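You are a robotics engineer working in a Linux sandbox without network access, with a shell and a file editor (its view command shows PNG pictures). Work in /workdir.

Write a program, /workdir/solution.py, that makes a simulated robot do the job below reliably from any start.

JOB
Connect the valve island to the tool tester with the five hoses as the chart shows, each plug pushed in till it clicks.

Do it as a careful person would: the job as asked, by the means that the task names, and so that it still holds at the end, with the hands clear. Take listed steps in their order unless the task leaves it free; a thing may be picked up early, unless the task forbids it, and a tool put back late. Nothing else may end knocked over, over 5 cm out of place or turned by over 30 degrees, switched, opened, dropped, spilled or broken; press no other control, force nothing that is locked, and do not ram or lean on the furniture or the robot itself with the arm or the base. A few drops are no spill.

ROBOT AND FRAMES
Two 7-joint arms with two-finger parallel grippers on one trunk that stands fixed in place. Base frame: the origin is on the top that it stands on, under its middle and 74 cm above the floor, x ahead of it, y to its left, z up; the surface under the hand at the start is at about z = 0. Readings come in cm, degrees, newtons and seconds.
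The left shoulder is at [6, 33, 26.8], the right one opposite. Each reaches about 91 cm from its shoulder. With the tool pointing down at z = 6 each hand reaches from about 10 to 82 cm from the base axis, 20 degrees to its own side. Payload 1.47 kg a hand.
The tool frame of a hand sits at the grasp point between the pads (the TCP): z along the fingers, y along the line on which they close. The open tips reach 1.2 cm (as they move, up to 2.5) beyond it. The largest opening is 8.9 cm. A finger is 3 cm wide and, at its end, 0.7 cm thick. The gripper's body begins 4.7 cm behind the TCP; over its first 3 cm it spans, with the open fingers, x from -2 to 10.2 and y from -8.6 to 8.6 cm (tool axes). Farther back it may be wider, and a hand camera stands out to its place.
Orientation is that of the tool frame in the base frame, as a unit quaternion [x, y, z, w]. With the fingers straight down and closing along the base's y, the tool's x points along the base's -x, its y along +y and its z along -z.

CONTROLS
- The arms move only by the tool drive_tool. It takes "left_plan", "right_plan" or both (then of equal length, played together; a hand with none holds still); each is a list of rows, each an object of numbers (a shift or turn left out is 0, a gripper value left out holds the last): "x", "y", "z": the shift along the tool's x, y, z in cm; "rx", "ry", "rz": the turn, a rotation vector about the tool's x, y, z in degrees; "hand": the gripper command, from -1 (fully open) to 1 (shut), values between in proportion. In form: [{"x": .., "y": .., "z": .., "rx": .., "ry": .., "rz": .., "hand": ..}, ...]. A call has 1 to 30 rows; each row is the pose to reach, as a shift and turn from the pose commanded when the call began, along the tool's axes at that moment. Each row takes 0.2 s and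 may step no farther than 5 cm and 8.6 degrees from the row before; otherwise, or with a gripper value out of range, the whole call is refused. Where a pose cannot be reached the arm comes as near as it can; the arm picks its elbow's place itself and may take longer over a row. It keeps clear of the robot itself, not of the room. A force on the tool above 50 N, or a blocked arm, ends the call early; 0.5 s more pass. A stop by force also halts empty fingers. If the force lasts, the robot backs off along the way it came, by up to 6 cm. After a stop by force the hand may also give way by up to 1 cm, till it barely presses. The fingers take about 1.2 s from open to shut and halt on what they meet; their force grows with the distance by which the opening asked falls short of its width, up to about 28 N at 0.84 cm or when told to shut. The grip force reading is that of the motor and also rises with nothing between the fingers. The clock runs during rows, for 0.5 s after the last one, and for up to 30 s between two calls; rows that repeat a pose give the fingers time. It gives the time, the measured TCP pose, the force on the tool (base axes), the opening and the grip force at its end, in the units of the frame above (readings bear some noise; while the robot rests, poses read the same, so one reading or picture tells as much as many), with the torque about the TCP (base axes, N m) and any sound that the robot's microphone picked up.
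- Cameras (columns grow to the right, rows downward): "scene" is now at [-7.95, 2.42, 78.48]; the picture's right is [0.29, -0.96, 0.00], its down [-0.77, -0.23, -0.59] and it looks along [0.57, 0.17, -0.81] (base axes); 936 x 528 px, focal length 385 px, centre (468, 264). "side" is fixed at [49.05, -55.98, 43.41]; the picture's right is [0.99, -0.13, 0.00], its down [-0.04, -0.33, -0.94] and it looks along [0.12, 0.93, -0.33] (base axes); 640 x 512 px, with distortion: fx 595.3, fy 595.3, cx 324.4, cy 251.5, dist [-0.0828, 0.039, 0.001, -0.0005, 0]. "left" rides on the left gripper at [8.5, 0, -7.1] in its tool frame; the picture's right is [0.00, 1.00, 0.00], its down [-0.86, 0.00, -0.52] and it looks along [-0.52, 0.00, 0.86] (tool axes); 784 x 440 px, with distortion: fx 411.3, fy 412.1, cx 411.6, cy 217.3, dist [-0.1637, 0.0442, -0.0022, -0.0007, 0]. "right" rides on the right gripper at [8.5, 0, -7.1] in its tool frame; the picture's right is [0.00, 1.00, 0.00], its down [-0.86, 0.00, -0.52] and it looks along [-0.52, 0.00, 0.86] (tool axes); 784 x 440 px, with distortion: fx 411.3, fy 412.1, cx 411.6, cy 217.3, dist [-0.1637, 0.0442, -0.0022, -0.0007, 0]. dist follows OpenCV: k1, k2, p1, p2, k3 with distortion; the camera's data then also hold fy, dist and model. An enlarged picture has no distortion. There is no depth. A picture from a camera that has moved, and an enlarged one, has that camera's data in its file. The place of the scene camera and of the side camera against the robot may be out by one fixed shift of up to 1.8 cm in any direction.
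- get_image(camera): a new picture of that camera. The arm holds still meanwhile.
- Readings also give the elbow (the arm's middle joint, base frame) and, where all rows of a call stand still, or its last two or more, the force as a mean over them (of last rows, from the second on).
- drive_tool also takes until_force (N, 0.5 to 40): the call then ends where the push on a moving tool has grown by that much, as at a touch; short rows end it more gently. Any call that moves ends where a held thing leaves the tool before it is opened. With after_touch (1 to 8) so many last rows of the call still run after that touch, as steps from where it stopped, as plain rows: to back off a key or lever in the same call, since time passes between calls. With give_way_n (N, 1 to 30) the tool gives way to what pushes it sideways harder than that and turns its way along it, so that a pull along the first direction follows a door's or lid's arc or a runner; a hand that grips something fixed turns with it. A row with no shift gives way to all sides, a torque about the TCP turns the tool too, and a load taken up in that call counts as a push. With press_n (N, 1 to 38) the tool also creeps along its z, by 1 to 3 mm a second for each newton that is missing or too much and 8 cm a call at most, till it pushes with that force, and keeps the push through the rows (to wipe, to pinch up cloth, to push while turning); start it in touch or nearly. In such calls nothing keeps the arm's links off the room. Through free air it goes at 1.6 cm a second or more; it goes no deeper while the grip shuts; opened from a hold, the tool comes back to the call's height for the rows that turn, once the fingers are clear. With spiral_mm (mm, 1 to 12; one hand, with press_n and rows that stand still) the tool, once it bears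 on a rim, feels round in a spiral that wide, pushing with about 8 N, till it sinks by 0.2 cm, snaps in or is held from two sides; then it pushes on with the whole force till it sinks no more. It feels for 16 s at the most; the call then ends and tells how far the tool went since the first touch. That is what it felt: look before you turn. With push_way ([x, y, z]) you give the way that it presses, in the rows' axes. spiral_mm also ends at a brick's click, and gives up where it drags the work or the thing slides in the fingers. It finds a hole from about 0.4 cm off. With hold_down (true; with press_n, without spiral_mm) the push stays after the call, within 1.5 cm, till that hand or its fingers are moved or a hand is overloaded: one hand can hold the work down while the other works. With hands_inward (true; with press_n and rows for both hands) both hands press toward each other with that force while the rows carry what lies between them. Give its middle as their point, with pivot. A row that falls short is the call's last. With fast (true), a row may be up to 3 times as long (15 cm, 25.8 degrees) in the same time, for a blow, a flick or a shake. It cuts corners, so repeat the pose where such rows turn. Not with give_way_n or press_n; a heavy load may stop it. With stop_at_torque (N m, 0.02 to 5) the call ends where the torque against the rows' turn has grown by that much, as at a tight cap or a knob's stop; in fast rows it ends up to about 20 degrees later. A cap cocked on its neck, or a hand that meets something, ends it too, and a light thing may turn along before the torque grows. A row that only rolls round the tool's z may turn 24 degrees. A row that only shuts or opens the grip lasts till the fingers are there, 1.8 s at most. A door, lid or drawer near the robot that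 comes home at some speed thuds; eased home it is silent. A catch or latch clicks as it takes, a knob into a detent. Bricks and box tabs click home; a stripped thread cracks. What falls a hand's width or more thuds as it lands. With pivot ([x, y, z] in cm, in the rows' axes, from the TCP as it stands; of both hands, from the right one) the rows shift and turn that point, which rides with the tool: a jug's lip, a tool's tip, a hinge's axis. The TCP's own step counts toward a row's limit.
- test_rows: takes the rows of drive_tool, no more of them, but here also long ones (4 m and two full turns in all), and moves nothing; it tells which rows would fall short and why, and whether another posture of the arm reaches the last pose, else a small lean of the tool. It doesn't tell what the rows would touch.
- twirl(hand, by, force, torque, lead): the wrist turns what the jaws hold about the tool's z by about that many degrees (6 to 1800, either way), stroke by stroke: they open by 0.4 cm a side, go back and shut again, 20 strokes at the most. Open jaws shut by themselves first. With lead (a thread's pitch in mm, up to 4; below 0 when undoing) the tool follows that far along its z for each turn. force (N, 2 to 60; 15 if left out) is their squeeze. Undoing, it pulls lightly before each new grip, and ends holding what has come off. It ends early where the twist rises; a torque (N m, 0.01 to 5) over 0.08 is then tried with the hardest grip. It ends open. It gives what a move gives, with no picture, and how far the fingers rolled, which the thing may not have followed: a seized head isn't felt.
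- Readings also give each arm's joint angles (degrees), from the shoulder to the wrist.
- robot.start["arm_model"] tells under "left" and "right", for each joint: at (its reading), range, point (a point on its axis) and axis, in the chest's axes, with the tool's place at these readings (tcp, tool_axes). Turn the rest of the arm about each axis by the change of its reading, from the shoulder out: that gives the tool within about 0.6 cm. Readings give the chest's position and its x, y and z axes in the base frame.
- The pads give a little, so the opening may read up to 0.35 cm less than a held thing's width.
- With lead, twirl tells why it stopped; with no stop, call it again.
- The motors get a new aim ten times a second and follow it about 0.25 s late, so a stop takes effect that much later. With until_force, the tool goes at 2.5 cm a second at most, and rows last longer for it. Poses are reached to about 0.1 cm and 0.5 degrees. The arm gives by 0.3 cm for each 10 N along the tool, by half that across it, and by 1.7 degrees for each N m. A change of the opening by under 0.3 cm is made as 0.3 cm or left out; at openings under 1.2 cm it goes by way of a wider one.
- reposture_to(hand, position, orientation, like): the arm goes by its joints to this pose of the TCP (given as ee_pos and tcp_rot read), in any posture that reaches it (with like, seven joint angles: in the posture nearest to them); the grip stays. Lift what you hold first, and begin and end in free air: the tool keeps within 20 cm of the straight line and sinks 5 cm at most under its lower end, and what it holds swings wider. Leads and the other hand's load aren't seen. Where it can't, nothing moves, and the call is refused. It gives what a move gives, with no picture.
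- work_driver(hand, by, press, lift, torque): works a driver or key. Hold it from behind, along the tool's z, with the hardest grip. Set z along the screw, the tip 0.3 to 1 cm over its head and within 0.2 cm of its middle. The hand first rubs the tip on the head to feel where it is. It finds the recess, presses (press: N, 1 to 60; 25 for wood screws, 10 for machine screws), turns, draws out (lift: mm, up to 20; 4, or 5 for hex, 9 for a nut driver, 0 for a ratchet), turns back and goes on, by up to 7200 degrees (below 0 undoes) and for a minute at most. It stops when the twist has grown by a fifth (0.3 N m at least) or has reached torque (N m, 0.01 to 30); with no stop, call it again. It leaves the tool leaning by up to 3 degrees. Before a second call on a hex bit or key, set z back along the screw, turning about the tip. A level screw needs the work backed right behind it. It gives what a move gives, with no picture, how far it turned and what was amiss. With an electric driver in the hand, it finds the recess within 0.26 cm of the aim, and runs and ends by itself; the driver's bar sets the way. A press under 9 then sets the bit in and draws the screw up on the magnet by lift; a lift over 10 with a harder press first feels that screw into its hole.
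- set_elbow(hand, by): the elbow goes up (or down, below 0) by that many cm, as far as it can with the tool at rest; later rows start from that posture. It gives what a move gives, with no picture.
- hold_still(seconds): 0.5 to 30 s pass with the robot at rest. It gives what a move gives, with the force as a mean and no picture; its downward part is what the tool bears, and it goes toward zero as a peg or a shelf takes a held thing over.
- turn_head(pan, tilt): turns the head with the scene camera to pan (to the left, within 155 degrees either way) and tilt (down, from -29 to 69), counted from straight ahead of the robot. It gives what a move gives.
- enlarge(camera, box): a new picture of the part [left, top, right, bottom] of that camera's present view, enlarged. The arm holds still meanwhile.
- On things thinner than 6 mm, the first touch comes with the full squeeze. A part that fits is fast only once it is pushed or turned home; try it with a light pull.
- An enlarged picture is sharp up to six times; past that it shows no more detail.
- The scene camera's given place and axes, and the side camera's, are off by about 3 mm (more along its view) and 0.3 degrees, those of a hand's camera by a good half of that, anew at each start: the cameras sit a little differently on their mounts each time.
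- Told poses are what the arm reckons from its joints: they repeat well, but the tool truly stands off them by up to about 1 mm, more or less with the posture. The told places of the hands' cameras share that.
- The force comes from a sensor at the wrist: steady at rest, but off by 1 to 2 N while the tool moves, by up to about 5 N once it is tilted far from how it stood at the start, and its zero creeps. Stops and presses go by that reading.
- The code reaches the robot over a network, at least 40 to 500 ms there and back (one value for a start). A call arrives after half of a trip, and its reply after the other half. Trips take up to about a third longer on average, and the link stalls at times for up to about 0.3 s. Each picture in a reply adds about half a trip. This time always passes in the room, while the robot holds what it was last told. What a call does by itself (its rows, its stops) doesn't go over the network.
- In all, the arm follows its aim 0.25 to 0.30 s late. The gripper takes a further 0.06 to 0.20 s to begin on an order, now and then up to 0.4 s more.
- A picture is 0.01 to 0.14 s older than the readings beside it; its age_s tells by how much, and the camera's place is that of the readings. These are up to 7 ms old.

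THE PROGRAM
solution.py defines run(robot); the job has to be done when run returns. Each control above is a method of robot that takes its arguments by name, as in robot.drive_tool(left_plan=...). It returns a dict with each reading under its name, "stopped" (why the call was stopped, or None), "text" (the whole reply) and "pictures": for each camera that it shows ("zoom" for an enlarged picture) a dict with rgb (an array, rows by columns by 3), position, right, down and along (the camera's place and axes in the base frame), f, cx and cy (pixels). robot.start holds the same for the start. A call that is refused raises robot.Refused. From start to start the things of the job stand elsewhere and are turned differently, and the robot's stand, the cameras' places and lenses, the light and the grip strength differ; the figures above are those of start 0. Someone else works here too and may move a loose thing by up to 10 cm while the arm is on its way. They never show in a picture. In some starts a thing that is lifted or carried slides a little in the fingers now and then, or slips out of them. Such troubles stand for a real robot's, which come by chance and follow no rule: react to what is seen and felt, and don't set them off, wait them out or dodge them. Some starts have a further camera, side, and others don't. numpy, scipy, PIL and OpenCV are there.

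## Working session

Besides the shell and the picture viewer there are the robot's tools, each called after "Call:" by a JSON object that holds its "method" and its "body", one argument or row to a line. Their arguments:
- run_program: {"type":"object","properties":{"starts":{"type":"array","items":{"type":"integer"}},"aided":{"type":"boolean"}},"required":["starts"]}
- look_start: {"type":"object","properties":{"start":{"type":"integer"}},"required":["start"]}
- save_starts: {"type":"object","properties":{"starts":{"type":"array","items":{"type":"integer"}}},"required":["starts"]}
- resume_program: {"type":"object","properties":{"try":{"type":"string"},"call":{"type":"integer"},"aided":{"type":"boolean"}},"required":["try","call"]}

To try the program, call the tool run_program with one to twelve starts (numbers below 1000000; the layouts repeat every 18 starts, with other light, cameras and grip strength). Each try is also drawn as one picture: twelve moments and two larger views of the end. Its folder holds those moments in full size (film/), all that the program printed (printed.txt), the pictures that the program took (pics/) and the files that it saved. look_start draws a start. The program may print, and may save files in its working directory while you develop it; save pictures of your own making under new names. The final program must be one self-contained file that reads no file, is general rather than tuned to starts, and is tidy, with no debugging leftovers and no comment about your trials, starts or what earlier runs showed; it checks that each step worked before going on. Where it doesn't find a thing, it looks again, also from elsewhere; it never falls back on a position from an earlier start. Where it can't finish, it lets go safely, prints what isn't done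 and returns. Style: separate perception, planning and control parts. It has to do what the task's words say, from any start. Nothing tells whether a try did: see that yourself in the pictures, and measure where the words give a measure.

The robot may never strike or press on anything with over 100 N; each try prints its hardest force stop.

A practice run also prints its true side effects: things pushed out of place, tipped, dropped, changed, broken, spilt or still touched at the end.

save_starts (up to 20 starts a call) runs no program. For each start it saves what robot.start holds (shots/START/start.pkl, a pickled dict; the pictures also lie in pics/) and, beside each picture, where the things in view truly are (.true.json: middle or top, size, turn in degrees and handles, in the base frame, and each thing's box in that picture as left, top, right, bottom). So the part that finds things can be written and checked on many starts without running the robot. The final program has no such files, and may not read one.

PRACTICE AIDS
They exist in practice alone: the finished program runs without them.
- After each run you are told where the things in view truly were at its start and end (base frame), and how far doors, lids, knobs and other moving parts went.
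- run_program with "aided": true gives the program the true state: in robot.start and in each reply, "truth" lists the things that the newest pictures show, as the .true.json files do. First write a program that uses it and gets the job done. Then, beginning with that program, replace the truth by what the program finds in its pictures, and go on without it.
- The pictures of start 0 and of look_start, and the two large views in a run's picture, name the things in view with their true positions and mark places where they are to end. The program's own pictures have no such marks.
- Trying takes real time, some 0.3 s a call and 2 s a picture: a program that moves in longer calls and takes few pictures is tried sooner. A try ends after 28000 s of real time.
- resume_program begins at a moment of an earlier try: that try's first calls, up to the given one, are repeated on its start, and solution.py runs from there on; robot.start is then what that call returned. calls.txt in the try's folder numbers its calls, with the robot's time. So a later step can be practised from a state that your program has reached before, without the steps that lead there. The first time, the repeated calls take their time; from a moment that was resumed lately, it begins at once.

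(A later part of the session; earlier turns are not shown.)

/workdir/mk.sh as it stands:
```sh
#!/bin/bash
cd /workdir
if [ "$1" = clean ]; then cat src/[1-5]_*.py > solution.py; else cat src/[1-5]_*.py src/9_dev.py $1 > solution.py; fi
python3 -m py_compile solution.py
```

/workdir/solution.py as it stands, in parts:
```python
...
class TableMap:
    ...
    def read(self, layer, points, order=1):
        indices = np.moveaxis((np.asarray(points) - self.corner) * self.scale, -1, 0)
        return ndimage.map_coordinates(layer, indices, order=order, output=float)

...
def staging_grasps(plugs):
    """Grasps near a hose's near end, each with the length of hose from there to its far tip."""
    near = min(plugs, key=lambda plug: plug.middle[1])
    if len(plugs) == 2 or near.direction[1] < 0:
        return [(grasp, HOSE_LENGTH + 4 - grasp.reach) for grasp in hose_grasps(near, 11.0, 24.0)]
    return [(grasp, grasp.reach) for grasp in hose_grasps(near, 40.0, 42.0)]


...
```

```bash
cd /workdir && cat src/5_job.py src/9_dev.py; cat tmp/lib.py tmp/sheet.py
```

```text
# ----------------------------------------------------------------------------------------------
# The job
# ----------------------------------------------------------------------------------------------

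SEARCH_HEADING = -45.0      # the bench lies across the robot's left front
SEARCH_STATIONS = ((29, 52), (29, 72), (29, 62), (29, 42), (35, 50), (24, 52), (24, 74), (33, 66))
CHART_VIEWS = ((14, -10, 36, 70, -10), (16, -20, 38, 70, -25), (15, -2, 32, 76, -2), (12, -6, 42, 62, -8))
TRAVEL_HEIGHT = 14.0
CARRY_HEIGHT = 10.0
HOVER = 10.0
PROBES = ((0, 0), (0, 1), (0, -1), (1, 0), (-1, 0), (1, 1), (-1, -1), (-1, 1), (1, -1), (0, 2), (0, -2))
PROBE_STEP = 0.28


class Job:
    def __init__(self, robot):
        self.robot = robot
        frame = turn_about_z(SEARCH_HEADING)
        self.arm, self.idle_arm = Arm(robot, "left", frame), Arm(robot, "right", frame)
        self.bench = None
        self.wiring = {}
        self.connected = set()
        self.lanes = {}
        self.aim_error = np.zeros(3)

    # Getting to know the bench.

    def make_room(self):
        """Swing the right arm aside and bring the left one over the bench."""
        joints = self.idle_arm.reading("joint angles") - 65 * np.eye(7)[0]
        pose = self.idle_arm.model.chain(joints)[2]
        self.idle_arm.reposture(pose.shifted(UP * max(40 - pose.position[2], 0)), joints)
        self.arm.rise(46.0)
        self.arm.travel(Pose(np.array([20.0, 50.0, 44.0]), tool_axes(0.0)))

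    def search_ports(self):
        """Look along the bench till both rows of ports are found."""
        rows = []
        for x, y in SEARCH_STATIONS:
            cameras = []
            for place, tilt in (((x - 7, y, 24), 42), ((x, y, 19), 62)):
                self.arm.travel(Pose.viewing(place, tilt))
                cameras.append(self.arm.look())
            row = find_port_row(cameras, np.arange(x - 30, x - 15, 0.4), np.arange(y - 20, y + 20, 0.12),
                                np.arange(0.5, 9, 0.12), rows)
            if row is not None:
                rows.append(row)
            if len(rows) == 2:
                return sorted(rows, key=lambda row: row[0, 1])
        raise Setback("the ports weren't found")

    def measure_ports(self, row):
        """Take a close look at a row of ports: their places and their labels."""
        middle = row.mean(axis=0)
        corners = [row[0] + (0, -2.6, -2), row[-1] + (0, 2.6, -2), row[0] + (0, -2.6, 4), row[-1] + (0, 2.6, 4)]
        for heading in (0.0, -12.0, -24.0, -36.0):
            # Both views have the same axes, so an error in the camera's mount shifts all ports alike.
            poses = [Pose.viewing(middle + turn_about_z(heading) @ offset, 56, heading)
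                     for offset in ((11.5, 0, 15.5), (16.5, 0, 9.5))]
            if any(self.arm.posture(pose.shifted([1.0, 1.0, 0])) is None for pose in poses):
                continue
            cameras = []
            for pose in poses:
                self.arm.travel(pose)
                cameras.append(self.arm.zoom(corners))
            places = refine_port_row(cameras, row)
            if places is not None:
                pitch = places[1, 1] - places[0, 1]
                return [Port(place, port_label(cameras[1], place, pitch)) for place in places]
        raise Setback("a row of ports couldn't be measured")

    def read_wiring(self):
        middle = np.array([self.bench.face, (self.bench.first + self.bench.last) / 2, 0.0])
        lines = {}
        for *offset, tilt, heading in CHART_VIEWS:
            self.arm.travel(Pose.viewing(middle + offset, tilt, heading))
            seen = read_chart(self.arm.look(past_fingers=True), middle + (-20, -3, 18))
            lines.update({colour: labels for colour, labels in seen.items() if is_legible(labels, self.bench.ports)})
            wiring = match_chart(lines, self.bench.ports) if len(lines) == HOSE_COUNT else None
            if wiring:
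                return wiring
        raise Setback("the chart couldn't be read")

    def learn_bench(self):
        self.make_room()
        rows = [self.measure_ports(row) for row in self.search_ports()[::-1]][::-1]
        self.bench = Bench(rows)
        self.wiring = self.read_wiring()

    # Looking at the hoses.

    def survey(self, y):
        """Look down on the table round that y: its map, and the loose plugs on it by colour."""
        self.arm.rise(TRAVEL_HEIGHT, opening=2.4 if abs(self.arm.width - 2.4) > 0.6 else None)
        self.arm.travel(Pose.viewing((self.bench.face + 23, y, 50), 21))
        camera = self.arm.look()
        corner, size = np.array([self.bench.face - 6, y - 46]), (42, 96)
        self.bench.add_table(table_outline(camera, corner, size))
        table = TableMap(camera, self.bench, corner, size, 10)
        plugs = {}
        for colour, ports in self.wiring.items():
            taken = [port for port in ports if port in self.connected]
            if len(taken) < 2:
                plugs[colour] = [plug for plug in table.plugs(colour)
                                 if all(np.linalg.norm(plug.middle - port.place[:2]) > 4 for port in taken)]
        return table, plugs

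    def look_again(self, grasp):
        """From close above a grasp, that grasp as the thing now lies."""
        self.arm.travel(grasp.pose.shifted(HOVER * UP))
        table = TableMap(self.arm.look(), self.bench, grasp.spot - 9, (18, 18), 22)
        colour = grasp.plug.colour
        if grasp.on_plug:
            found = [plug_grasp(plug, grasp.opening) for plug in table.plugs(colour)]
        else:
            found = []
            if (hose := table.hose_at(colour, grasp.spot)) is not None:
                direction = hose[1] * np.sign(hose[1] @ grasp.direction)
                heading = grasp.heading + wrapped(heading_of(direction) - heading_of(grasp.direction))
                found = [replace(grasp, spot=hose[0], direction=direction, heading=heading)]
        for new in found:
            if np.linalg.norm(new.spot - grasp.spot) < 2.0 and new.direction @ grasp.direction > 0.9:
                if grasp_fits(self.bench, table, new, tolerance=2.0):
                    return new
        raise Setback(f"the {COLOURS[colour]} hose doesn't lie as it did")

    # Handling the hoses.

    def first_fitting(self, table, grasps):
        return next((grasp for grasp in grasps if grasp_fits(self.bench, table, grasp)
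                     and self.arm.posture(grasp.pose) is not None), None)

    def take(self, grasp):
        """Take hold of a plug or a hose; tells the grasp as it was made and the table's height."""
        grasp = self.look_again(grasp)
        self.arm.follow(grasp.pose.shifted(7.5 * UP), opening=grasp.opening)
        table_height = touch_down(self.arm, grasp.pose) - grasp.pose.position[2]
        close_on(self.arm, grasp)
        return grasp, table_height

    def stage_one(self, table, waiting):
        """Draw one of the hoses that are in the way into its lane."""
        for colour in sorted(waiting, key=lambda c: staging_cost(c, self.lanes[c], waiting, self.bench)):
            lengths = {id(grasp): length for grasp, length in (options := staging_grasps(waiting[colour]))}
            grasp = self.first_fitting(table, [grasp for grasp, _ in options])
            if grasp is not None:
                length = lengths[id(grasp)]
                grasp, _ = self.take(grasp)
                self.arm.follow(*staging_path(self.bench, grasp, length, self.lanes[colour]))
                check_hold(self.arm, grasp)
                return lay_down(self.arm, grasp)
        raise Setback("no hose can be drawn aside")

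    def free_plug(self, table, plug, anchor):
        """Move a plug by its hose to where the fingers have room for it."""
        grasp = self.first_fitting(table, hose_grasps(plug, 8.0, 20.0))
        shift = clear_spot_shift(self.bench, table, plug, anchor)
        if grasp is None or shift is None:
            raise Setback(f"the {COLOURS[plug.colour]} plug can't be freed")
        grasp, _ = self.take(grasp)
        lifted = grasp.pose.shifted(5 * UP)
        self.arm.follow(lifted, lifted.shifted([*shift, 0]))
        check_hold(self.arm, grasp)
        lay_down(self.arm, grasp)

    def carry(self, grasp, goal):
        """Bring a held plug over the other hoses to a pose in front of a port."""
        start = self.arm.pose
        start = start.shifted(UP * (CARRY_HEIGHT - start.position[2]))
        self.arm.follow(start)
        check_hold(self.arm, grasp)
        above = Pose(np.array([goal.position[0] + 3, goal.position[1], CARRY_HEIGHT]), goal.axes)
        if above.position[1] - start.position[1] > 22:
            middle = np.array([max(start.position[0], self.bench.face + 12), start.position[1] + 16, CARRY_HEIGHT])
            self.arm.travel(Pose(middle, tool_axes(0.8 * grasp.heading, PLUG_LEAN)))
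        self.arm.travel(above)
        check_hold(self.arm, grasp)

    def see_tip(self, tip):
        camera = self.arm.zoom(self.arm.pose.apply([tip + (-2.2, -1, 0), tip + (2.6, 1, 0)]))
        return held_tip(camera, self.arm.pose, tip[2])

    def connect(self, grasp, port):
        """Take a plug and push it into a port till it clicks."""
        arm = self.arm
        grasp, table_height = self.take(grasp)
        tip = (np.r_[grasp.plug.tip, table_height + BODY_WIDTH / 2] - arm.pose.position) @ arm.pose.axes * (1, 0, 1)
        self.see_tip(tip)
        axes, hole = tool_axes(0.0, PLUG_LEAN), port.place + self.aim_error
        self.carry(grasp, Pose.placing(tip, hole + (1.0, 0, 0), axes))
        self.see_tip(tip)
        arm.follow(Pose.placing(tip, hole + (1.6, 0, 0), axes), step=2.0)
        for probe in PROBES:
            aim = hole + PROBE_STEP * np.r_[0, probe]
            arm.follow(Pose.placing(tip, aim + (0.6, 0, 0), axes))
            free = arm.force
            if push_home(arm, tip, hole):
                seat = arm.pose.apply(tip)
                if holds_fast(arm, free):
                    break
            check_hold(arm, grasp)
            arm.nudge([max(aim[0] + 0.6 - arm.pose.apply(tip)[0], 0.1), 0, 0])
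        else:
            raise Setback("the plug didn't go in")
        self.aim_error = seat + (NIPPLE_LENGTH, 0, 0) - port.place
        self.connected.add(port)
        arm.grip(2.3)

    # The order of work.

    def step(self):
        """Look at the table and do the next thing."""
        begun = [colour for colour, ports in self.wiring.items() if len(self.connected & set(ports)) == 1]
        table, plugs = self.survey(self.bench.first + (0 if self.connected else 12))
        if not self.lanes:
            self.lanes = plan_lanes(self.bench, plugs)
        waiting = {colour: found for colour, found in plugs.items() if is_in_the_way(self.bench, found)}
        if waiting and not self.connected:
            return self.stage_one(table, waiting)
        tasks = []
        for colour in begun or plugs:
            if plugs[colour]:
                plug = max(plugs[colour], key=lambda plug: plug.middle[1])
                open_ports = [port for port in self.wiring[colour] if port not in self.connected]
                tasks.append((plug, open_ports[0]))
        tasks.sort(key=lambda task: (task[0].covered, -self.wiring[task[0].colour][1].place[1]))
        for plug, port in tasks:
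            grasp = self.first_fitting(table, plug_grasps(plug))
            if grasp is not None:
                return self.connect(grasp, port)
        if not tasks:
            raise Setback("no loose plug is in view")
        plug = tasks[0][0]
        self.free_plug(table, plug, next((port for port in self.wiring[plug.colour] if port in self.connected), None))

    def recover(self):
        self.arm.grip(2.4)

    def work(self):
        self.learn_bench()
        setbacks = 0
        while len(self.connected) < len(self.bench.ports) and setbacks < 4:
            try:
                self.step()
            except Setback:
                setbacks += 1
                self.recover()
        self.survey(self.bench.first + 12)


def run(robot):
    Job(robot).work()


# ---- development harness ----
import time as _t, pickle as _pk
np.set_printoptions(precision=2, suppress=True, linewidth=220)
_log = open('log.txt', 'w')
def LOG(*a):
    print(*a, file=_log, flush=True)
class _Spy:
    def __init__(s, r):
        s._r = r; s.start = r.start; s.Refused = r.Refused; s.n = 0; s.job = None
    def __getattr__(s, name):
        f = getattr(s._r, name)
        def g(**kw):
            import sys
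            who = []; fr = sys._getframe(1)
            while fr and len(who) < 4: who.append(fr.f_code.co_name); fr = fr.f_back
            who = '<'.join(w for w in who if w not in ('drive', 'reposture'))
            try: r = f(**kw)
            except s.Refused as e:
                s.n += 1; LOG(s.n, 'REFUSED', name, who, e); raise
            s.n += 1
            if 'left_ee_pos' in r and name not in ('get_image', 'enlarge'):
                F = turn_about_z(-45); R = F.T @ Rotation.from_quat(r['left_tcp_rot']).as_matrix()
                std = ('time', 'chest', 'head ', 'left_', 'right_', 'left joints', 'right joints')
                LOG(s.n, r['time'], who, 'p', np.array(r['left_ee_pos']) @ F, 'h%.0f' % heading_of(R[:, 0]), 'F', np.array(r.get('left_mean force', r['left_wrist_force'])) @ F,
                    'w', r['left_width'], 'q', [int(v) for v in r['left_joint angles']] if name == 'reposture_to' or 'follow' in who else '', *[l for l in r['text'].split('\n') if not l.startswith(std)])
            else: LOG(s.n, name, who)
            return r
        return g
def _wrap(owner, name, show):
    get = (lambda: owner[name]) if isinstance(owner, dict) else (lambda: getattr(owner, name))
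    f = get()
    def g(*a, **k):
        r = f(*a, **k); show(r, *a); return r
    if isinstance(owner, dict): owner[name] = g
    else: setattr(owner, name, g)
_PAL = np.array([[0,0,255],[0,220,255],[0,180,0],[255,60,0],[0,0,0],[255,255,255]], np.uint8)
def _show_plugs(r, m, colour):
    LOG('   plugs', COLOURS[colour], [(p.middle.round(2).tolist(), round(heading_of(p.direction)), len(p.hose), round(p.covered, 1)) for p in r])
_wrap(TableMap, 'plugs', _show_plugs)
_wrap(globals(), 'find_port_row', lambda r, *a: LOG('   row', None if r is None else r[[0, 4]].ravel()))
_wrap(globals(), 'refine_port_row', lambda r, *a: LOG('   fine', None if r is None else r[[0, 4]].ravel()))
_wrap(globals(), 'read_chart', lambda r, *a: LOG('   chart', list(r)))
_wrap(globals(), 'match_chart', lambda r, l, ports: LOG('   wiring', r and {COLOURS[c]: [ports.index(p) for p in v] for c, v in r.items()}))
_wrap(globals(), 'held_tip', lambda r, *a: LOG('   held tip', r))
def _pre(owner, name, show):
    f = getattr(owner, name)
    def g(*a, **k):
        show(*a); return f(*a, **k)
    setattr(owner, name, g)
_pre(Job, 'take', lambda j, g: LOG('## take', COLOURS[g.plug.colour], g.spot, 'reach %.1f h %.0f open %.1f' % (g.reach, g.heading, g.opening)))
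_wrap(Job, 'look_again', lambda g, j, g0: LOG('   again', g.spot - g0.spot, 'dh %.1f' % (g.heading - g0.heading)))
_pre(Job, 'connect', lambda j, g, p: LOG('## connect', COLOURS[g.plug.colour], j.bench.ports.index(p), p.place))
_wrap(Job, 'connect', lambda r, j, g, p: LOG('## connected', j.bench.ports.index(p), 'aim error', j.aim_error))
_pre(Job, 'see_tip', lambda j, t: LOG('   tip', t))
_wrap(globals(), 'push_home', lambda r, a, t, h: LOG('   pushed', r, a.pose.apply(t) - h))
_wrap(globals(), 'plan_lanes', lambda r, *a: LOG('   lanes', {COLOURS[c]: round(float(v), 1) for c, v in r.items()}))
_init = Setback.__init__
def _sb(self, *a): _init(self, *a); LOG('   SETBACK', *a)
Setback.__init__ = _sb
_run = run
def run(robot):
    try: _run(_Spy(robot))
    except Exception:
        import traceback; LOG(traceback.format_exc()); print('CRASH', traceback.format_exc()[-150:])
import json,cv2,numpy as np,glob,time,pickle
exec(open('/workdir/src/1_geometry.py').read()+open('/workdir/src/2_perception.py').read())
np.set_printoptions(precision=2,suppress=True,linewidth=200)
F=turn_about_z(-45)
def cam(path,rows=None,frame=F):
    c=json.load(open(path+'.json'));c['rgb']=cv2.imread(path+'.png')[:,:,::-1].copy()
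    c=Camera(c,frame)
    if rows:c.free_rows=rows
    return c
def pics(run,kind=''): return [p[:-4] for p in sorted(glob.glob(f'/workdir/runs/{run}/pics/*{kind}.png'))]
PAL=np.array([[0,0,255],[0,220,255],[0,180,0],[255,60,0],[0,0,0],[255,255,255]],np.uint8)
def draw(m,plugs):
    im=PAL[m.classes].copy();im[~m.seen]=(200,200,200)
    def px(p): return tuple(int(round(v)) for v in ((p-m.corner)*m.scale)[::-1])
    for p in plugs:
        cv2.polylines(im,[np.array([px(q) for q in p.hose])],False,(255,0,255),1)
        cv2.arrowedLine(im,px(p.middle),px(p.tip+p.direction),(255,0,255),2)
    return im
import sys,cv2,numpy as np
def sheet(files,out,cols,w=None,labels=None):
    ims=[]
    for i,f in enumerate(files):
        im=cv2.imread(f) if isinstance(f,str) else f
        if im is None: continue
        if w: im=cv2.resize(im,(w,int(im.shape[0]*w/im.shape[1])),interpolation=cv2.INTER_AREA if w<im.shape[1] else cv2.INTER_CUBIC)
        im=im.copy()
        t=labels[i] if labels else (f[-34:] if isinstance(f,str) else str(i))
        cv2.putText(im,t,(4,14),0,0.45,(0,0,0),3);cv2.putText(im,t,(4,14),0,0.45,(0,255,255),1)
        ims.append(im)
    H=max(i.shape[0] for i in ims);W=max(i.shape[1] for i in ims)
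    rows=(len(ims)+cols-1)//cols
    o=np.zeros((rows*H,cols*W,3),np.uint8)
    for k,im in enumerate(ims):
        o[k//cols*H:k//cols*H+im.shape[0],k%cols*W:k%cols*W+im.shape[1]]=im
    cv2.imwrite(out,o)
if __name__=='__main__':
    sheet(sys.argv[4:],sys.argv[1],int(sys.argv[2]),int(sys.argv[3]) or None)
```

```bash
cd /workdir && python3 - <<'E'
p='src/5_job.py';s=open(p).read()
s=s.replace("""            lengths = {id(grasp): length for grasp, length in (options := staging_grasps(waiting[colour]))}
""","""            options = staging_grasps(waiting[colour])
            lengths = {id(grasp): length for grasp, length in options}
""")
open(p,'w').write(s)
E
./mk.sh && echo ok; python3 -m pyflakes solution.py 2>&1 | head; ls runs | tail -5; ls runs/008_start4 runs/008_start4/pics | head -50
```

```text
ok
python3.13: No module named pyflakes
008_start6
008_start7
008_start8
009_start4
009_start8
runs/008_start4:
calls.txt
film
film.png
log.txt
pics
printed.txt
solution.py

runs/008_start4/pics:
000_left.json
000_left.png
000_right.json
000_right.png
000_scene.json
000_scene.png
000_side.json
000_side.png
006_left.json
006_left.png
008_left.json
008_left.png
011_left.json
011_left.png
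013_left.json
013_left.png
015_zoom.json
015_zoom.png
018_zoom.json
018_zoom.png
020_zoom.json
020_zoom.png
022_zoom.json
022_zoom.png
025_left.json
025_left.png
027_left.json
027_left.png
030_left.json
030_left.png
032_left.json
032_left.png
```

View /workdir/start0/pics/000_scene.png

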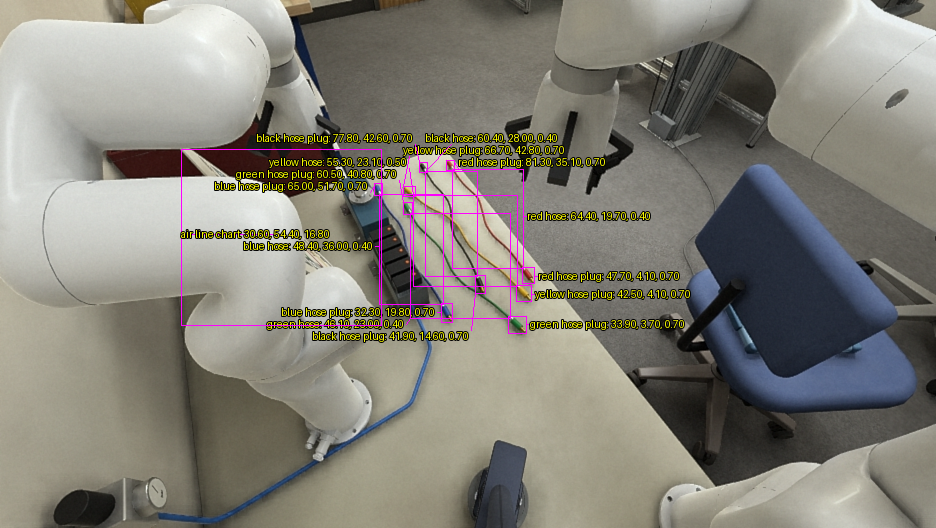

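Call:
{"method": "run_program", "body": {
  "starts": [0,4]
}}

```text
start 0: the program ran to its end; ended at 34 s after 27 calls; force stops 0; side effects: none; picture: runs/010_start0/film.png
truly, at the start (base frame, cm): blue hose middle [48.4, 36.0, 0.4]; blue hose plug middle [32.3, 19.8, 0.7], turned 134.0 degrees; blue hose plug middle [65.0, 51.7, 0.7], turned 130.0 degrees; green hose middle [46.1, 23.0, 0.4]; green hose plug middle [33.9, 3.7, 0.7], turned 148.0 degrees; green hose plug middle [60.5, 40.8, 0.7], turned 135.0 degrees; red hose middle [64.4, 19.7, 0.4]; red hose plug middle [47.7, 4.1, 0.7], turned 133.0 degrees; red hose plug middle [81.3, 35.1, 0.7], turned 133.0 degrees; yellow hose middle [55.3, 23.1, 0.5]; yellow hose plug middle [42.5, 4.1, 0.7], turned 143.0 degrees; yellow hose plug middle [66.7, 42.8, 0.7], turned 151.0 degrees; black hose middle [60.4, 28.0, 0.4]; black hose plug middle [41.9, 14.6, 0.7], turned -55.0 degrees; black hose plug middle [77.8, 42.6, 0.7], turned -47.0 degrees; air line chart middle [30.6, 54.4, 16.8], turned 62.0 degrees
truly, at the end (base frame, cm): blue hose middle [48.4, 36.0, 0.4]; blue hose plug middle [32.3, 19.8, 0.7], turned 134.0 degrees; blue hose plug middle [65.0, 51.7, 0.7], turned 130.0 degrees; green hose middle [46.1, 23.0, 0.4]; green hose plug middle [33.9, 3.7, 0.7], turned 148.0 degrees; green hose plug middle [60.5, 40.8, 0.7], turned 135.0 degrees; red hose middle [64.4, 19.7, 0.4]; red hose plug middle [47.7, 4.1, 0.7], turned 133.0 degrees; red hose plug middle [81.3, 35.1, 0.7], turned 133.0 degrees; yellow hose middle [55.3, 23.1, 0.5]; yellow hose plug middle [42.5, 4.1, 0.7], turned 143.0 degrees; yellow hose plug middle [66.7, 42.8, 0.7], turned 151.0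 degrees; black hose middle [60.4, 28.0, 0.4]; black hose plug middle [41.9, 14.6, 0.7], turned -55.0 degrees; black hose plug middle [77.8, 42.6, 0.7], turned -47.0 degrees; air line chart middle [30.6, 54.4, 16.8], turned 62.0 degrees
CRASH ~~~~^^
  File "solution.py", line 1042, in read_wiring
    raise Setback("the chart couldn't be read")
<run_path>.Setback: the chart couldn't be read

start 4: the program ran to its end; ended at 37 s after 27 calls; force stops 0; side effects: none; picture: runs/010_start4/film.png
truly, at the start (base frame, cm): blue hose middle [56.3, 27.0, 0.4]; blue hose plug middle [40.7, 10.3, 0.7], turned 137.0 degrees; blue hose plug middle [71.9, 43.6, 0.7], turned 137.0 degrees; green hose middle [42.9, 27.4, 0.4]; green hose plug middle [28.4, 9.7, 0.7], turned -40.0 degrees; green hose plug middle [57.6, 44.9, 0.7], turned 140.0 degrees; red hose middle [59.6, 17.9, 0.4]; red hose plug middle [42.9, 2.3, 0.7], turned 133.0 degrees; red hose plug middle [76.4, 33.4, 0.7], turned 133.0 degrees; yellow hose middle [56.0, 34.3, 0.4]; yellow hose plug middle [39.5, 18.6, 0.7], turned -47.0 degrees; yellow hose plug middle [72.7, 49.9, 0.7], turned -47.0 degrees; black hose middle [55.7, 19.3, 0.4]; black hose plug middle [39.0, 3.8, 0.7], turned -47.0 degrees; black hose plug middle [72.7, 34.6, 0.7], turned 132.0 degrees; air line chart middle [30.2, 50.3, 16.8], turned 54.0 degrees
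truly, at the end (base frame, cm): blue hose middle [56.3, 27.0, 0.4]; blue hose plug middle [40.7, 10.3, 0.7], turned 137.0 degrees; blue hose plug middle [71.9, 43.6, 0.7], turned 137.0 degrees; green hose middle [42.9, 27.4, 0.4]; green hose plug middle [28.4, 9.7, 0.7], turned -40.0 degrees; green hose plug middle [57.6, 44.9, 0.7], turned 140.0 degrees; red hose middle [59.6, 17.9, 0.4]; red hose plug middle [42.9, 2.3, 0.7], turned 133.0 degrees; red hose plug middle [76.4, 33.4, 0.7], turned 133.0 degrees; yellow hose middle [56.0, 34.3, 0.4]; yellow hose plug middle [39.5, 18.6, 0.7], turned -47.0 degrees; yellow hose plug middle [72.7, 49.9, 0.7], turned -47.0 degrees; black hose middle [55.7, 19.3, 0.4]; black hose plug middle [39.0, 3.8, 0.7], turned -47.0 degrees; black hose plug middle [72.7, 34.6, 0.7], turned 132.0 degrees; air line chart middle [30.2, 50.3, 16.8], turned 54.0 degrees
CRASH ~~~~^^
  File "solution.py", line 1042, in read_wiring
    raise Setback("the chart couldn't be read")
<run_path>.Setback: the chart couldn't be read
```

```bash
cd /workdir && cut -c1-200 runs/010_start0/log.txt | head -45; ls runs/010_start0/pics | grep png | tr '\n' ' '
```

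```text
1 2.3 make_room<learn_bench<work p [-5.6  63.81 31.32] h-135 F [ 0.   0.  -0.1] w 8.88 q [-55, -20, 25, 121, 8, 77, 147]
2 4.0 follow<rise<make_room p [-5.72 63.75 45.97] h-135 F [ 0.07  0.07 -0.2 ] w 8.88 q [-55, -14, 24, 91, 5, 101, 149]
3 8.9 travel<make_room<learn_bench p [20.03 49.99 43.98] h0 F [ 0.07  0.21 -0.2 ] w 8.88 q [86, 39, -111, 80, 39, 111, -59]
4 10.6 travel<search_ports<learn_bench p [12.21 52.01 18.61] h-0 F [ 0.14 -0.14  0.1 ] w 8.88 q [95, 55, -103, 124, 43, 83, -73]
5 get_image look<search_ports<learn_bench<work
6 12.1 travel<search_ports<learn_bench p [17.99 52.01 17.23] h-0 F [-0.14  0.14 -0.2 ] w 8.88 q [77, 56, -82, 97, 30, 95, -59]
7 get_image look<search_ports<learn_bench<work
   row [ 7.   43.4   4.34  7.   57.68  4.34]
8 14.5 travel<search_ports<learn_bench p [12.3  72.02 18.64] h0 F [-0.    0.14  0.1 ] w 8.88 q [49, 55, -82, 92, 44, 84, -81]
9 get_image look<search_ports<learn_bench<work
10 16.2 travel<search_ports<learn_bench p [18.05 72.   17.23] h-0 F [ 0.14 -0.28 -0.2 ] w 8.88 q [35, 65, -70, 59, 31, 100, -66]
11 get_image look<search_ports<learn_bench<work
   row [ 7.   66.4   4.34  7.   80.68  4.34]
12 18.4 travel<measure_ports<learn_bench p [ 7.81 73.5  17.01] h0 F [ 0.14  0.14 -0.4 ] w 8.88 q [45, 57, -78, 89, 32, 84, -79]
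13 enlarge zoom<measure_ports<learn_bench<work
14 20.4 travel<measure_ports<learn_bench p [12.78 73.52 11.06] h-0 F [ 0.07 -0.07  0.2 ] w 8.88 q [41, 63, -70, 82, 35, 83, -73]
15 enlarge zoom<measure_ports<learn_bench<work
   fine [ 6.89 66.26  4.26  6.92 80.61  4.26]
16 23.3 travel<measure_ports<learn_bench p [ 7.83 50.52 17.02] h-0 F [ 0.   -0.14  0.1 ] w 8.88 q [97, 49, -98, 126, 28, 82, -65]
17 enlarge zoom<measure_ports<learn_bench<work
18 24.6 travel<measure_ports<learn_bench p [12.81 50.49 11.11] h-0 F [-0.07  0.21  0.  ] w 8.88 q [88, 58, -86, 119, 39, 81, -65]
19 enlarge zoom<measure_ports<learn_bench<work
   fine [ 6.88 43.25  4.25  6.93 57.63  4.25]
20 27.7 travel<read_wiring<learn_bench p [10.02 53.86 35.78] h-10 F [-0.14 -0.14  0.1 ] w 8.88 q [84, 46, -99, 91, 8, 107, -76]
21 get_image look<read_wiring<learn_bench<work
   chart [0, 1, 2, 3, 4]
22 29.5 travel<read_wiring<learn_bench p [12.88 46.63 37.77] h-25 F [-0.    0.28 -0.1 ] w 8.88 q [102, 46, -105, 95, 6, 107, -80]
23 get_image look<read_wiring<learn_bench<work
   chart [0, 1, 2, 3, 4]
24 31.8 travel<read_wiring<learn_bench p [10.96 60.27 32.88] h-2 F [ 0.49 -0.07 -0.2 ] w 8.88 q [61, 50, -84, 77, 8, 112, -72]
25 get_image look<read_wiring<learn_bench<work
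   chart [0, 1, 2, 3, 4]
26 33.8 travel<read_wiring<learn_bench p [ 8.13 57.45 40.26] h-8 F [-0.14  0.42 -0.1 ] w 8.88 q [76, 43, -103, 84, 11, 110, -81]
27 get_image look<read_wiring<learn_bench<work
   chart [0, 1, 2, 3]
   SETBACK the chart couldn't be read
Traceback (most recent call last):
  File "solution.py", line 1277, in run
    try: _run(_Spy(robot))
         ~~~~^^^^^^^^^^^^^
  File "solution.py", line 1213, in run
    Job(robot).work()
    ~~~~~~~~~~~~~~~^^
  File "solution.py", line 1201, in work
    self.learn_bench()
000_left.png 000_right.png 000_scene.png 000_side.png 006_left.png 008_left.png 011_left.png 013_left.png 015_zoom.png 018_zoom.png 020_zoom.png 022_zoom.png 025_left.png 027_left.png 029_left.png 032_left.png 
```

```bash
cd /workdir && python3 tmp/sheet.py tmp/s.jpg 2 700 runs/010_start0/pics/{015,018,020,022}_zoom.png
```

```text
(no output)
```

View /workdir/tmp/s.jpg

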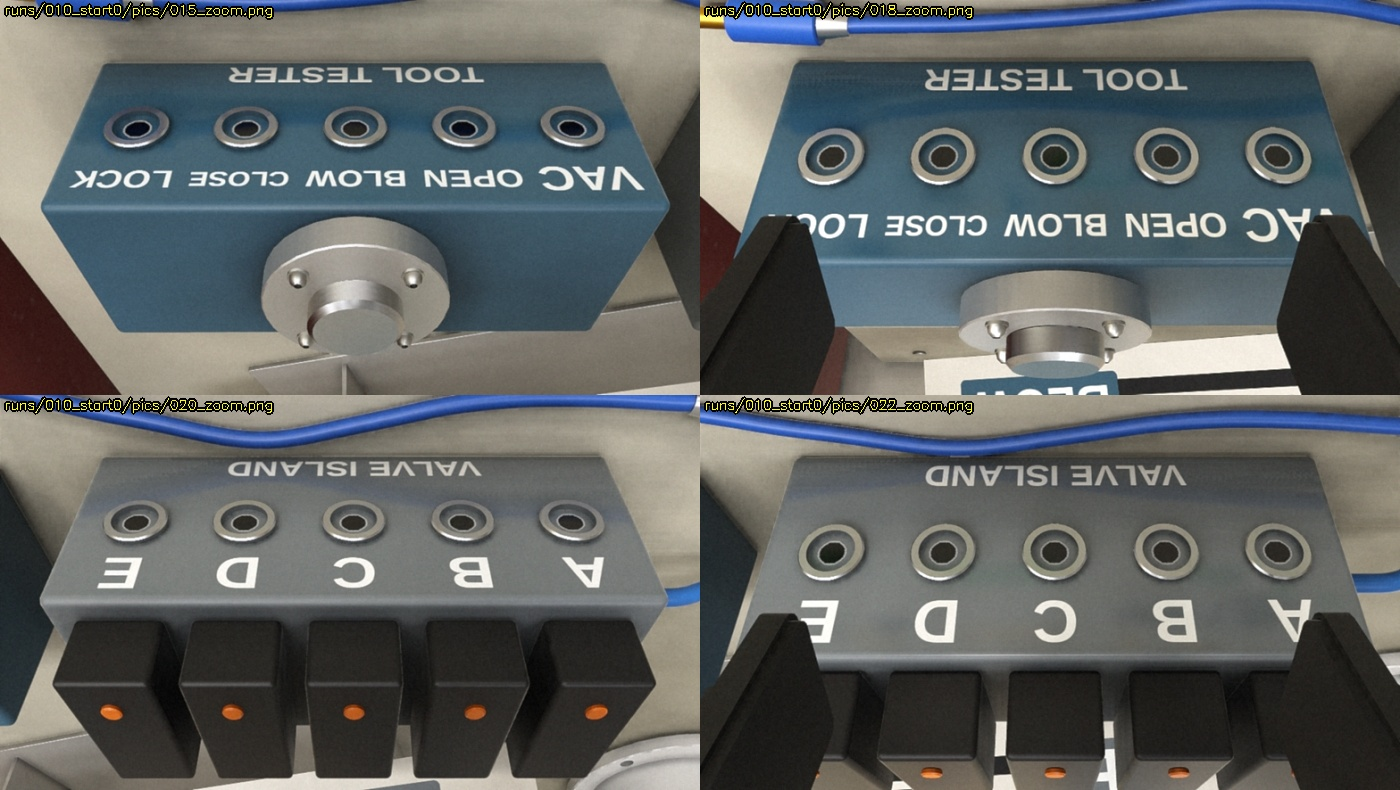

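```bash
cd /workdir && python3 - <<'E'
p='src/5_job.py';s=open(p).read()
s=s.replace("""@ offset, 56, heading)
                     for offset in ((11.5, 0, 15.5), (16.5, 0, 9.5))]""","""@ offset, 59, heading)
                     for offset in ((12.5, 0, 16.0), (16.0, 0, 11.0))]""")
open(p,'w').write(s)
E
./mk.sh && echo ok
```

```text
ok
```

Call:
{"method": "run_program", "body": {
  "starts": [0,4]
}}

```text
start 0: the program ran to its end; ended at 137 s after 88 calls; force stops 0; side effects: none; picture: runs/011_start0/film.png
truly, at the start (base frame, cm): blue hose middle [48.4, 36.0, 0.4]; blue hose plug middle [32.3, 19.8, 0.7], turned 134.0 degrees; blue hose plug middle [65.0, 51.7, 0.7], turned 130.0 degrees; green hose middle [46.1, 23.0, 0.4]; green hose plug middle [33.9, 3.7, 0.7], turned 148.0 degrees; green hose plug middle [60.5, 40.8, 0.7], turned 135.0 degrees; red hose middle [64.4, 19.7, 0.4]; red hose plug middle [47.7, 4.1, 0.7], turned 133.0 degrees; red hose plug middle [81.3, 35.1, 0.7], turned 133.0 degrees; yellow hose middle [55.3, 23.1, 0.5]; yellow hose plug middle [42.5, 4.1, 0.7], turned 143.0 degrees; yellow hose plug middle [66.7, 42.8, 0.7], turned 151.0 degrees; black hose middle [60.4, 28.0, 0.4]; black hose plug middle [41.9, 14.6, 0.7], turned -55.0 degrees; black hose plug middle [77.8, 42.6, 0.7], turned -47.0 degrees; air line chart middle [30.6, 54.4, 16.8], turned 62.0 degrees
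truly, at the end (base frame, cm): blue hose middle [48.4, 36.0, 0.4]; blue hose plug middle [32.3, 19.8, 0.7], turned 134.0 degrees; blue hose plug middle [65.0, 51.7, 0.7], turned 130.0 degrees; green hose middle [25.2, -1.3, 0.5]; green hose plug middle [9.9, -18.4, 0.8], turned -109.0 degrees; green hose plug middle [40.6, 15.6, 0.8], turned -16.0 degrees; red hose middle [33.3, -9.5, 0.4]; red hose plug middle [16.4, -24.9, 0.7], turned 132.0 degrees; red hose plug middle [50.1, 5.9, 0.7], turned -59.0 degrees; yellow hose middle [27.1, -3.0, 0.4]; yellow hose plug middle [11.2, -19.4, 0.7], turned -48.0 degrees; yellow hose plug middle [41.7, 14.6, 0.7], turned -39.0 degrees; black hose middle [31.0, -7.3, 0.4]; black hose plug middle [13.9, -22.4, 0.7], turned -48.0 degrees; black hose plug middle [47.3, 8.6, 0.7], turned -44.0 degrees

start 4: the program ran to its end; ended at 226 s after 145 calls; force stops 0; side effects: red hose a on the floor; red hose b on the floor; picture: runs/011_start4/film.png
truly, at the start (base frame, cm): blue hose middle [56.3, 27.0, 0.4]; blue hose plug middle [40.7, 10.3, 0.7], turned 137.0 degrees; blue hose plug middle [71.9, 43.6, 0.7], turned 137.0 degrees; green hose middle [42.9, 27.4, 0.4]; green hose plug middle [28.4, 9.7, 0.7], turned -40.0 degrees; green hose plug middle [57.6, 44.9, 0.7], turned 140.0 degrees; red hose middle [59.6, 17.9, 0.4]; red hose plug middle [42.9, 2.3, 0.7], turned 133.0 degrees; red hose plug middle [76.4, 33.4, 0.7], turned 133.0 degrees; yellow hose middle [56.0, 34.3, 0.4]; yellow hose plug middle [39.5, 18.6, 0.7], turned -47.0 degrees; yellow hose plug middle [72.7, 49.9, 0.7], turned -47.0 degrees; black hose middle [55.7, 19.3, 0.4]; black hose plug middle [39.0, 3.8,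 0.7], turned -47.0 degrees; black hose plug middle [72.7, 34.6, 0.7], turned 132.0 degrees; air line chart middle [30.2, 50.3, 16.8], turned 54.0 degrees
truly, at the end (base frame, cm): blue hose middle [28.4, -4.3, 0.5]; blue hose plug middle [12.5, -20.8, 0.8], turned -134.0 degrees; blue hose plug middle [45.1, 11.3, 0.8], turned 20.0 degrees; green hose middle [22.7, 1.0, 0.5]; green hose plug middle [7.8, -16.3, 0.8], turned -133.0 degrees; green hose plug middle [38.2, 17.8, 0.8], turned 19.0 degrees; red hose middle [50.3, -16.7, -73.6]; red hose plug middle [43.4, -38.1, -73.3], turned 166.0 degrees; red hose plug middle [61.5, 3.1, -73.3], turned 146.0 degrees; yellow hose middle [25.8, -1.8, 0.5]; yellow hose plug middle [10.1, -18.5, 0.8], turned -127.0 degrees; yellow hose plug middle [42.4, 13.9, 0.8], turned 18.0 degrees; black hose middle [73.4, 32.3, -0.8]; black hose plug middle [84.1, 23.6, -15.9], turned -13.0 degrees; black hose plug middle [57.5, 46.4, 4.2], turned -124.0 degrees
```

```bash
cd /workdir && grep -E '^##|SETB|REFUS|lanes|again|tip|pushed|Error' runs/011_start0/log.txt | cut -c1-160; echo; grep -E '^##|SETB|REFUS|lanes|again|tip|pushed|Error' runs/011_start4/log.txt | cut -c1-160
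```

```text
   lanes {'blue': 12.9, 'green': 17.6, 'yellow': 22.3, 'black': 27.0, 'red': 31.6}
## take red [31.21 44.71] reach 10.7 h 92 open 2.0
25 33.5 travel<look_again<g p [31.18 44.74 12.47] h92 F [ 0.14 -0.14 -0.1 ] w 2.37 q [89, 58, -83, 106, 60, 76, 35]
26 get_image look<look_again<g<take
   again [-0.08 -0.18] dh -1.0
## take green [19.45 34.4 ] reach 10.7 h 108 open 2.0
38 58.1 travel<look_again<g p [19.46 34.37 12.54] h108 F [0.21 0.49 0.  ] w 1.96 q [133, 32, -100, 139, 40, 55, 67]
39 get_image look<look_again<g<take
   again [-0.13 -0.24] dh 0.2
## take yellow [26.11 40.92] reach 10.7 h 103 open 2.0
51 81.5 travel<look_again<g p [26.09 40.88 12.51] h103 F [ 0.21  0.07 -0.1 ] w 1.96 q [102, 37, -81, 122, 44, 60, 55]
52 get_image look<look_again<g<take
   again [-0.08 -0.2 ] dh -0.8
## take black [21.82 42.44] reach 11.4 h 84 open 2.0
64 105.2 travel<look_again<g p [21.78 42.41 12.5 ] h84 F [-0.    0.28  0.  ] w 1.96 q [108, 37, -89, 130, 44, 59, 30]
65 get_image look<look_again<g<take
   again [-0.21 -0.14] dh 0.2
   SETBACK no hose can be drawn aside
   SETBACK no hose can be drawn aside
   SETBACK no hose can be drawn aside
   SETBACK no hose can be drawn aside

   lanes {'green': 13.1, 'yellow': 17.9, 'blue': 22.7, 'black': 27.5, 'red': 32.3}
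## take red [29.16 40.12] reach 10.7 h 92 open 2.0
25 35.3 travel<look_again<g p [29.19 40.12 12.52] h92 F [0.07 0.07 0.1 ] w 2.4 q [98, 44, -79, 115, 49, 65, 43]
26 get_image look<look_again<g<take
   again [-0.3  -0.21] dh -1.0
## take red [31.69 31.48] reach 10.7 h -86 open 2.0
38 61.1 travel<look_again<g p [31.68 31.48 12.49] h-85 F [ 0.   -0.14  0.3 ] w 1.95 q [103, 36, -71, 113, 40, 60, -118]
39 get_image look<look_again<g<take
   again [-0.23  0.16] dh -0.8
## take yellow [15.21 49.33] reach 10.6 h 94 open 2.0
51 82.5 travel<look_again<g p [15.17 49.31 12.5 ] h94 F [ 0.07  0.21 -0.1 ] w 1.95 q [102, 44, -96, 135, 51, 63, 23]
52 get_image look<look_again<g<take
   again [-0.37 -0.2 ] dh -0.9
## take green [12.67 35.17] reach 10.7 h 98 open 2.0
64 107.8 travel<look_again<g p [12.67 35.17 12.51] h98 F [ 0.14  0.28 -0.1 ] w 1.95 q [144, 43, -114, 150, 46, 60, 48]
65 get_image look<look_again<g<take
   again [-0.4  -0.25] dh 1.8
## take black [25.37 38.47] reach 10.7 h 93 open 2.0
77 131.9 travel<look_again<g p [25.36 38.51 12.46] h93 F [-0.14  0.14  0.  ] w 1.95 q [108, 37, -84, 125, 44, 59, 47]
78 get_image look<look_again<g<take
   again [-0.35 -0.24] dh -1.1
## take blue [21.48 44.27] reach 10.7 h 96 open 2.0
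90 156.0 travel<look_again<g p [21.5  44.2  12.46] h97 F [-0.07  0.35  0.  ] w 1.95 q [105, 37, -88, 129, 44, 59, 41]
91 get_image look<look_again<g<take
   again [-0.36 -0.21] dh -0.9
   SETBACK no hose can be drawn aside
   SETBACK no hose can be drawn aside
## connect black 7 [ 6.96 73.53  4.22]
## take black [28.07 38.53] reach 3.5 h -89 open 2.6
109 185.2 travel<look_again<g p [28.09 38.22 12.68] h-89 F [0.28 0.   0.5 ] w 2.37 q [103, 28, -73, 122, 26, 49, -118]
110 get_image look<look_again<g<take
   again [-0.33 -0.07] dh -2.0
   tip [-3.57 -0.    2.59]
116 enlarge zoom<see_tip<g<connect
   held tip -3.8000000000000362
   tip [-3.57 -0.    2.59]
120 enlarge zoom<see_tip<g<connect
   held tip -3.960000000000033
   pushed True [-1.47 -0.07 -0.06]
## connected 7 aim error [-0.17 -0.07 -0.06]
   SETBACK no loose plug is in view
   SETBACK no loose plug is in view
```

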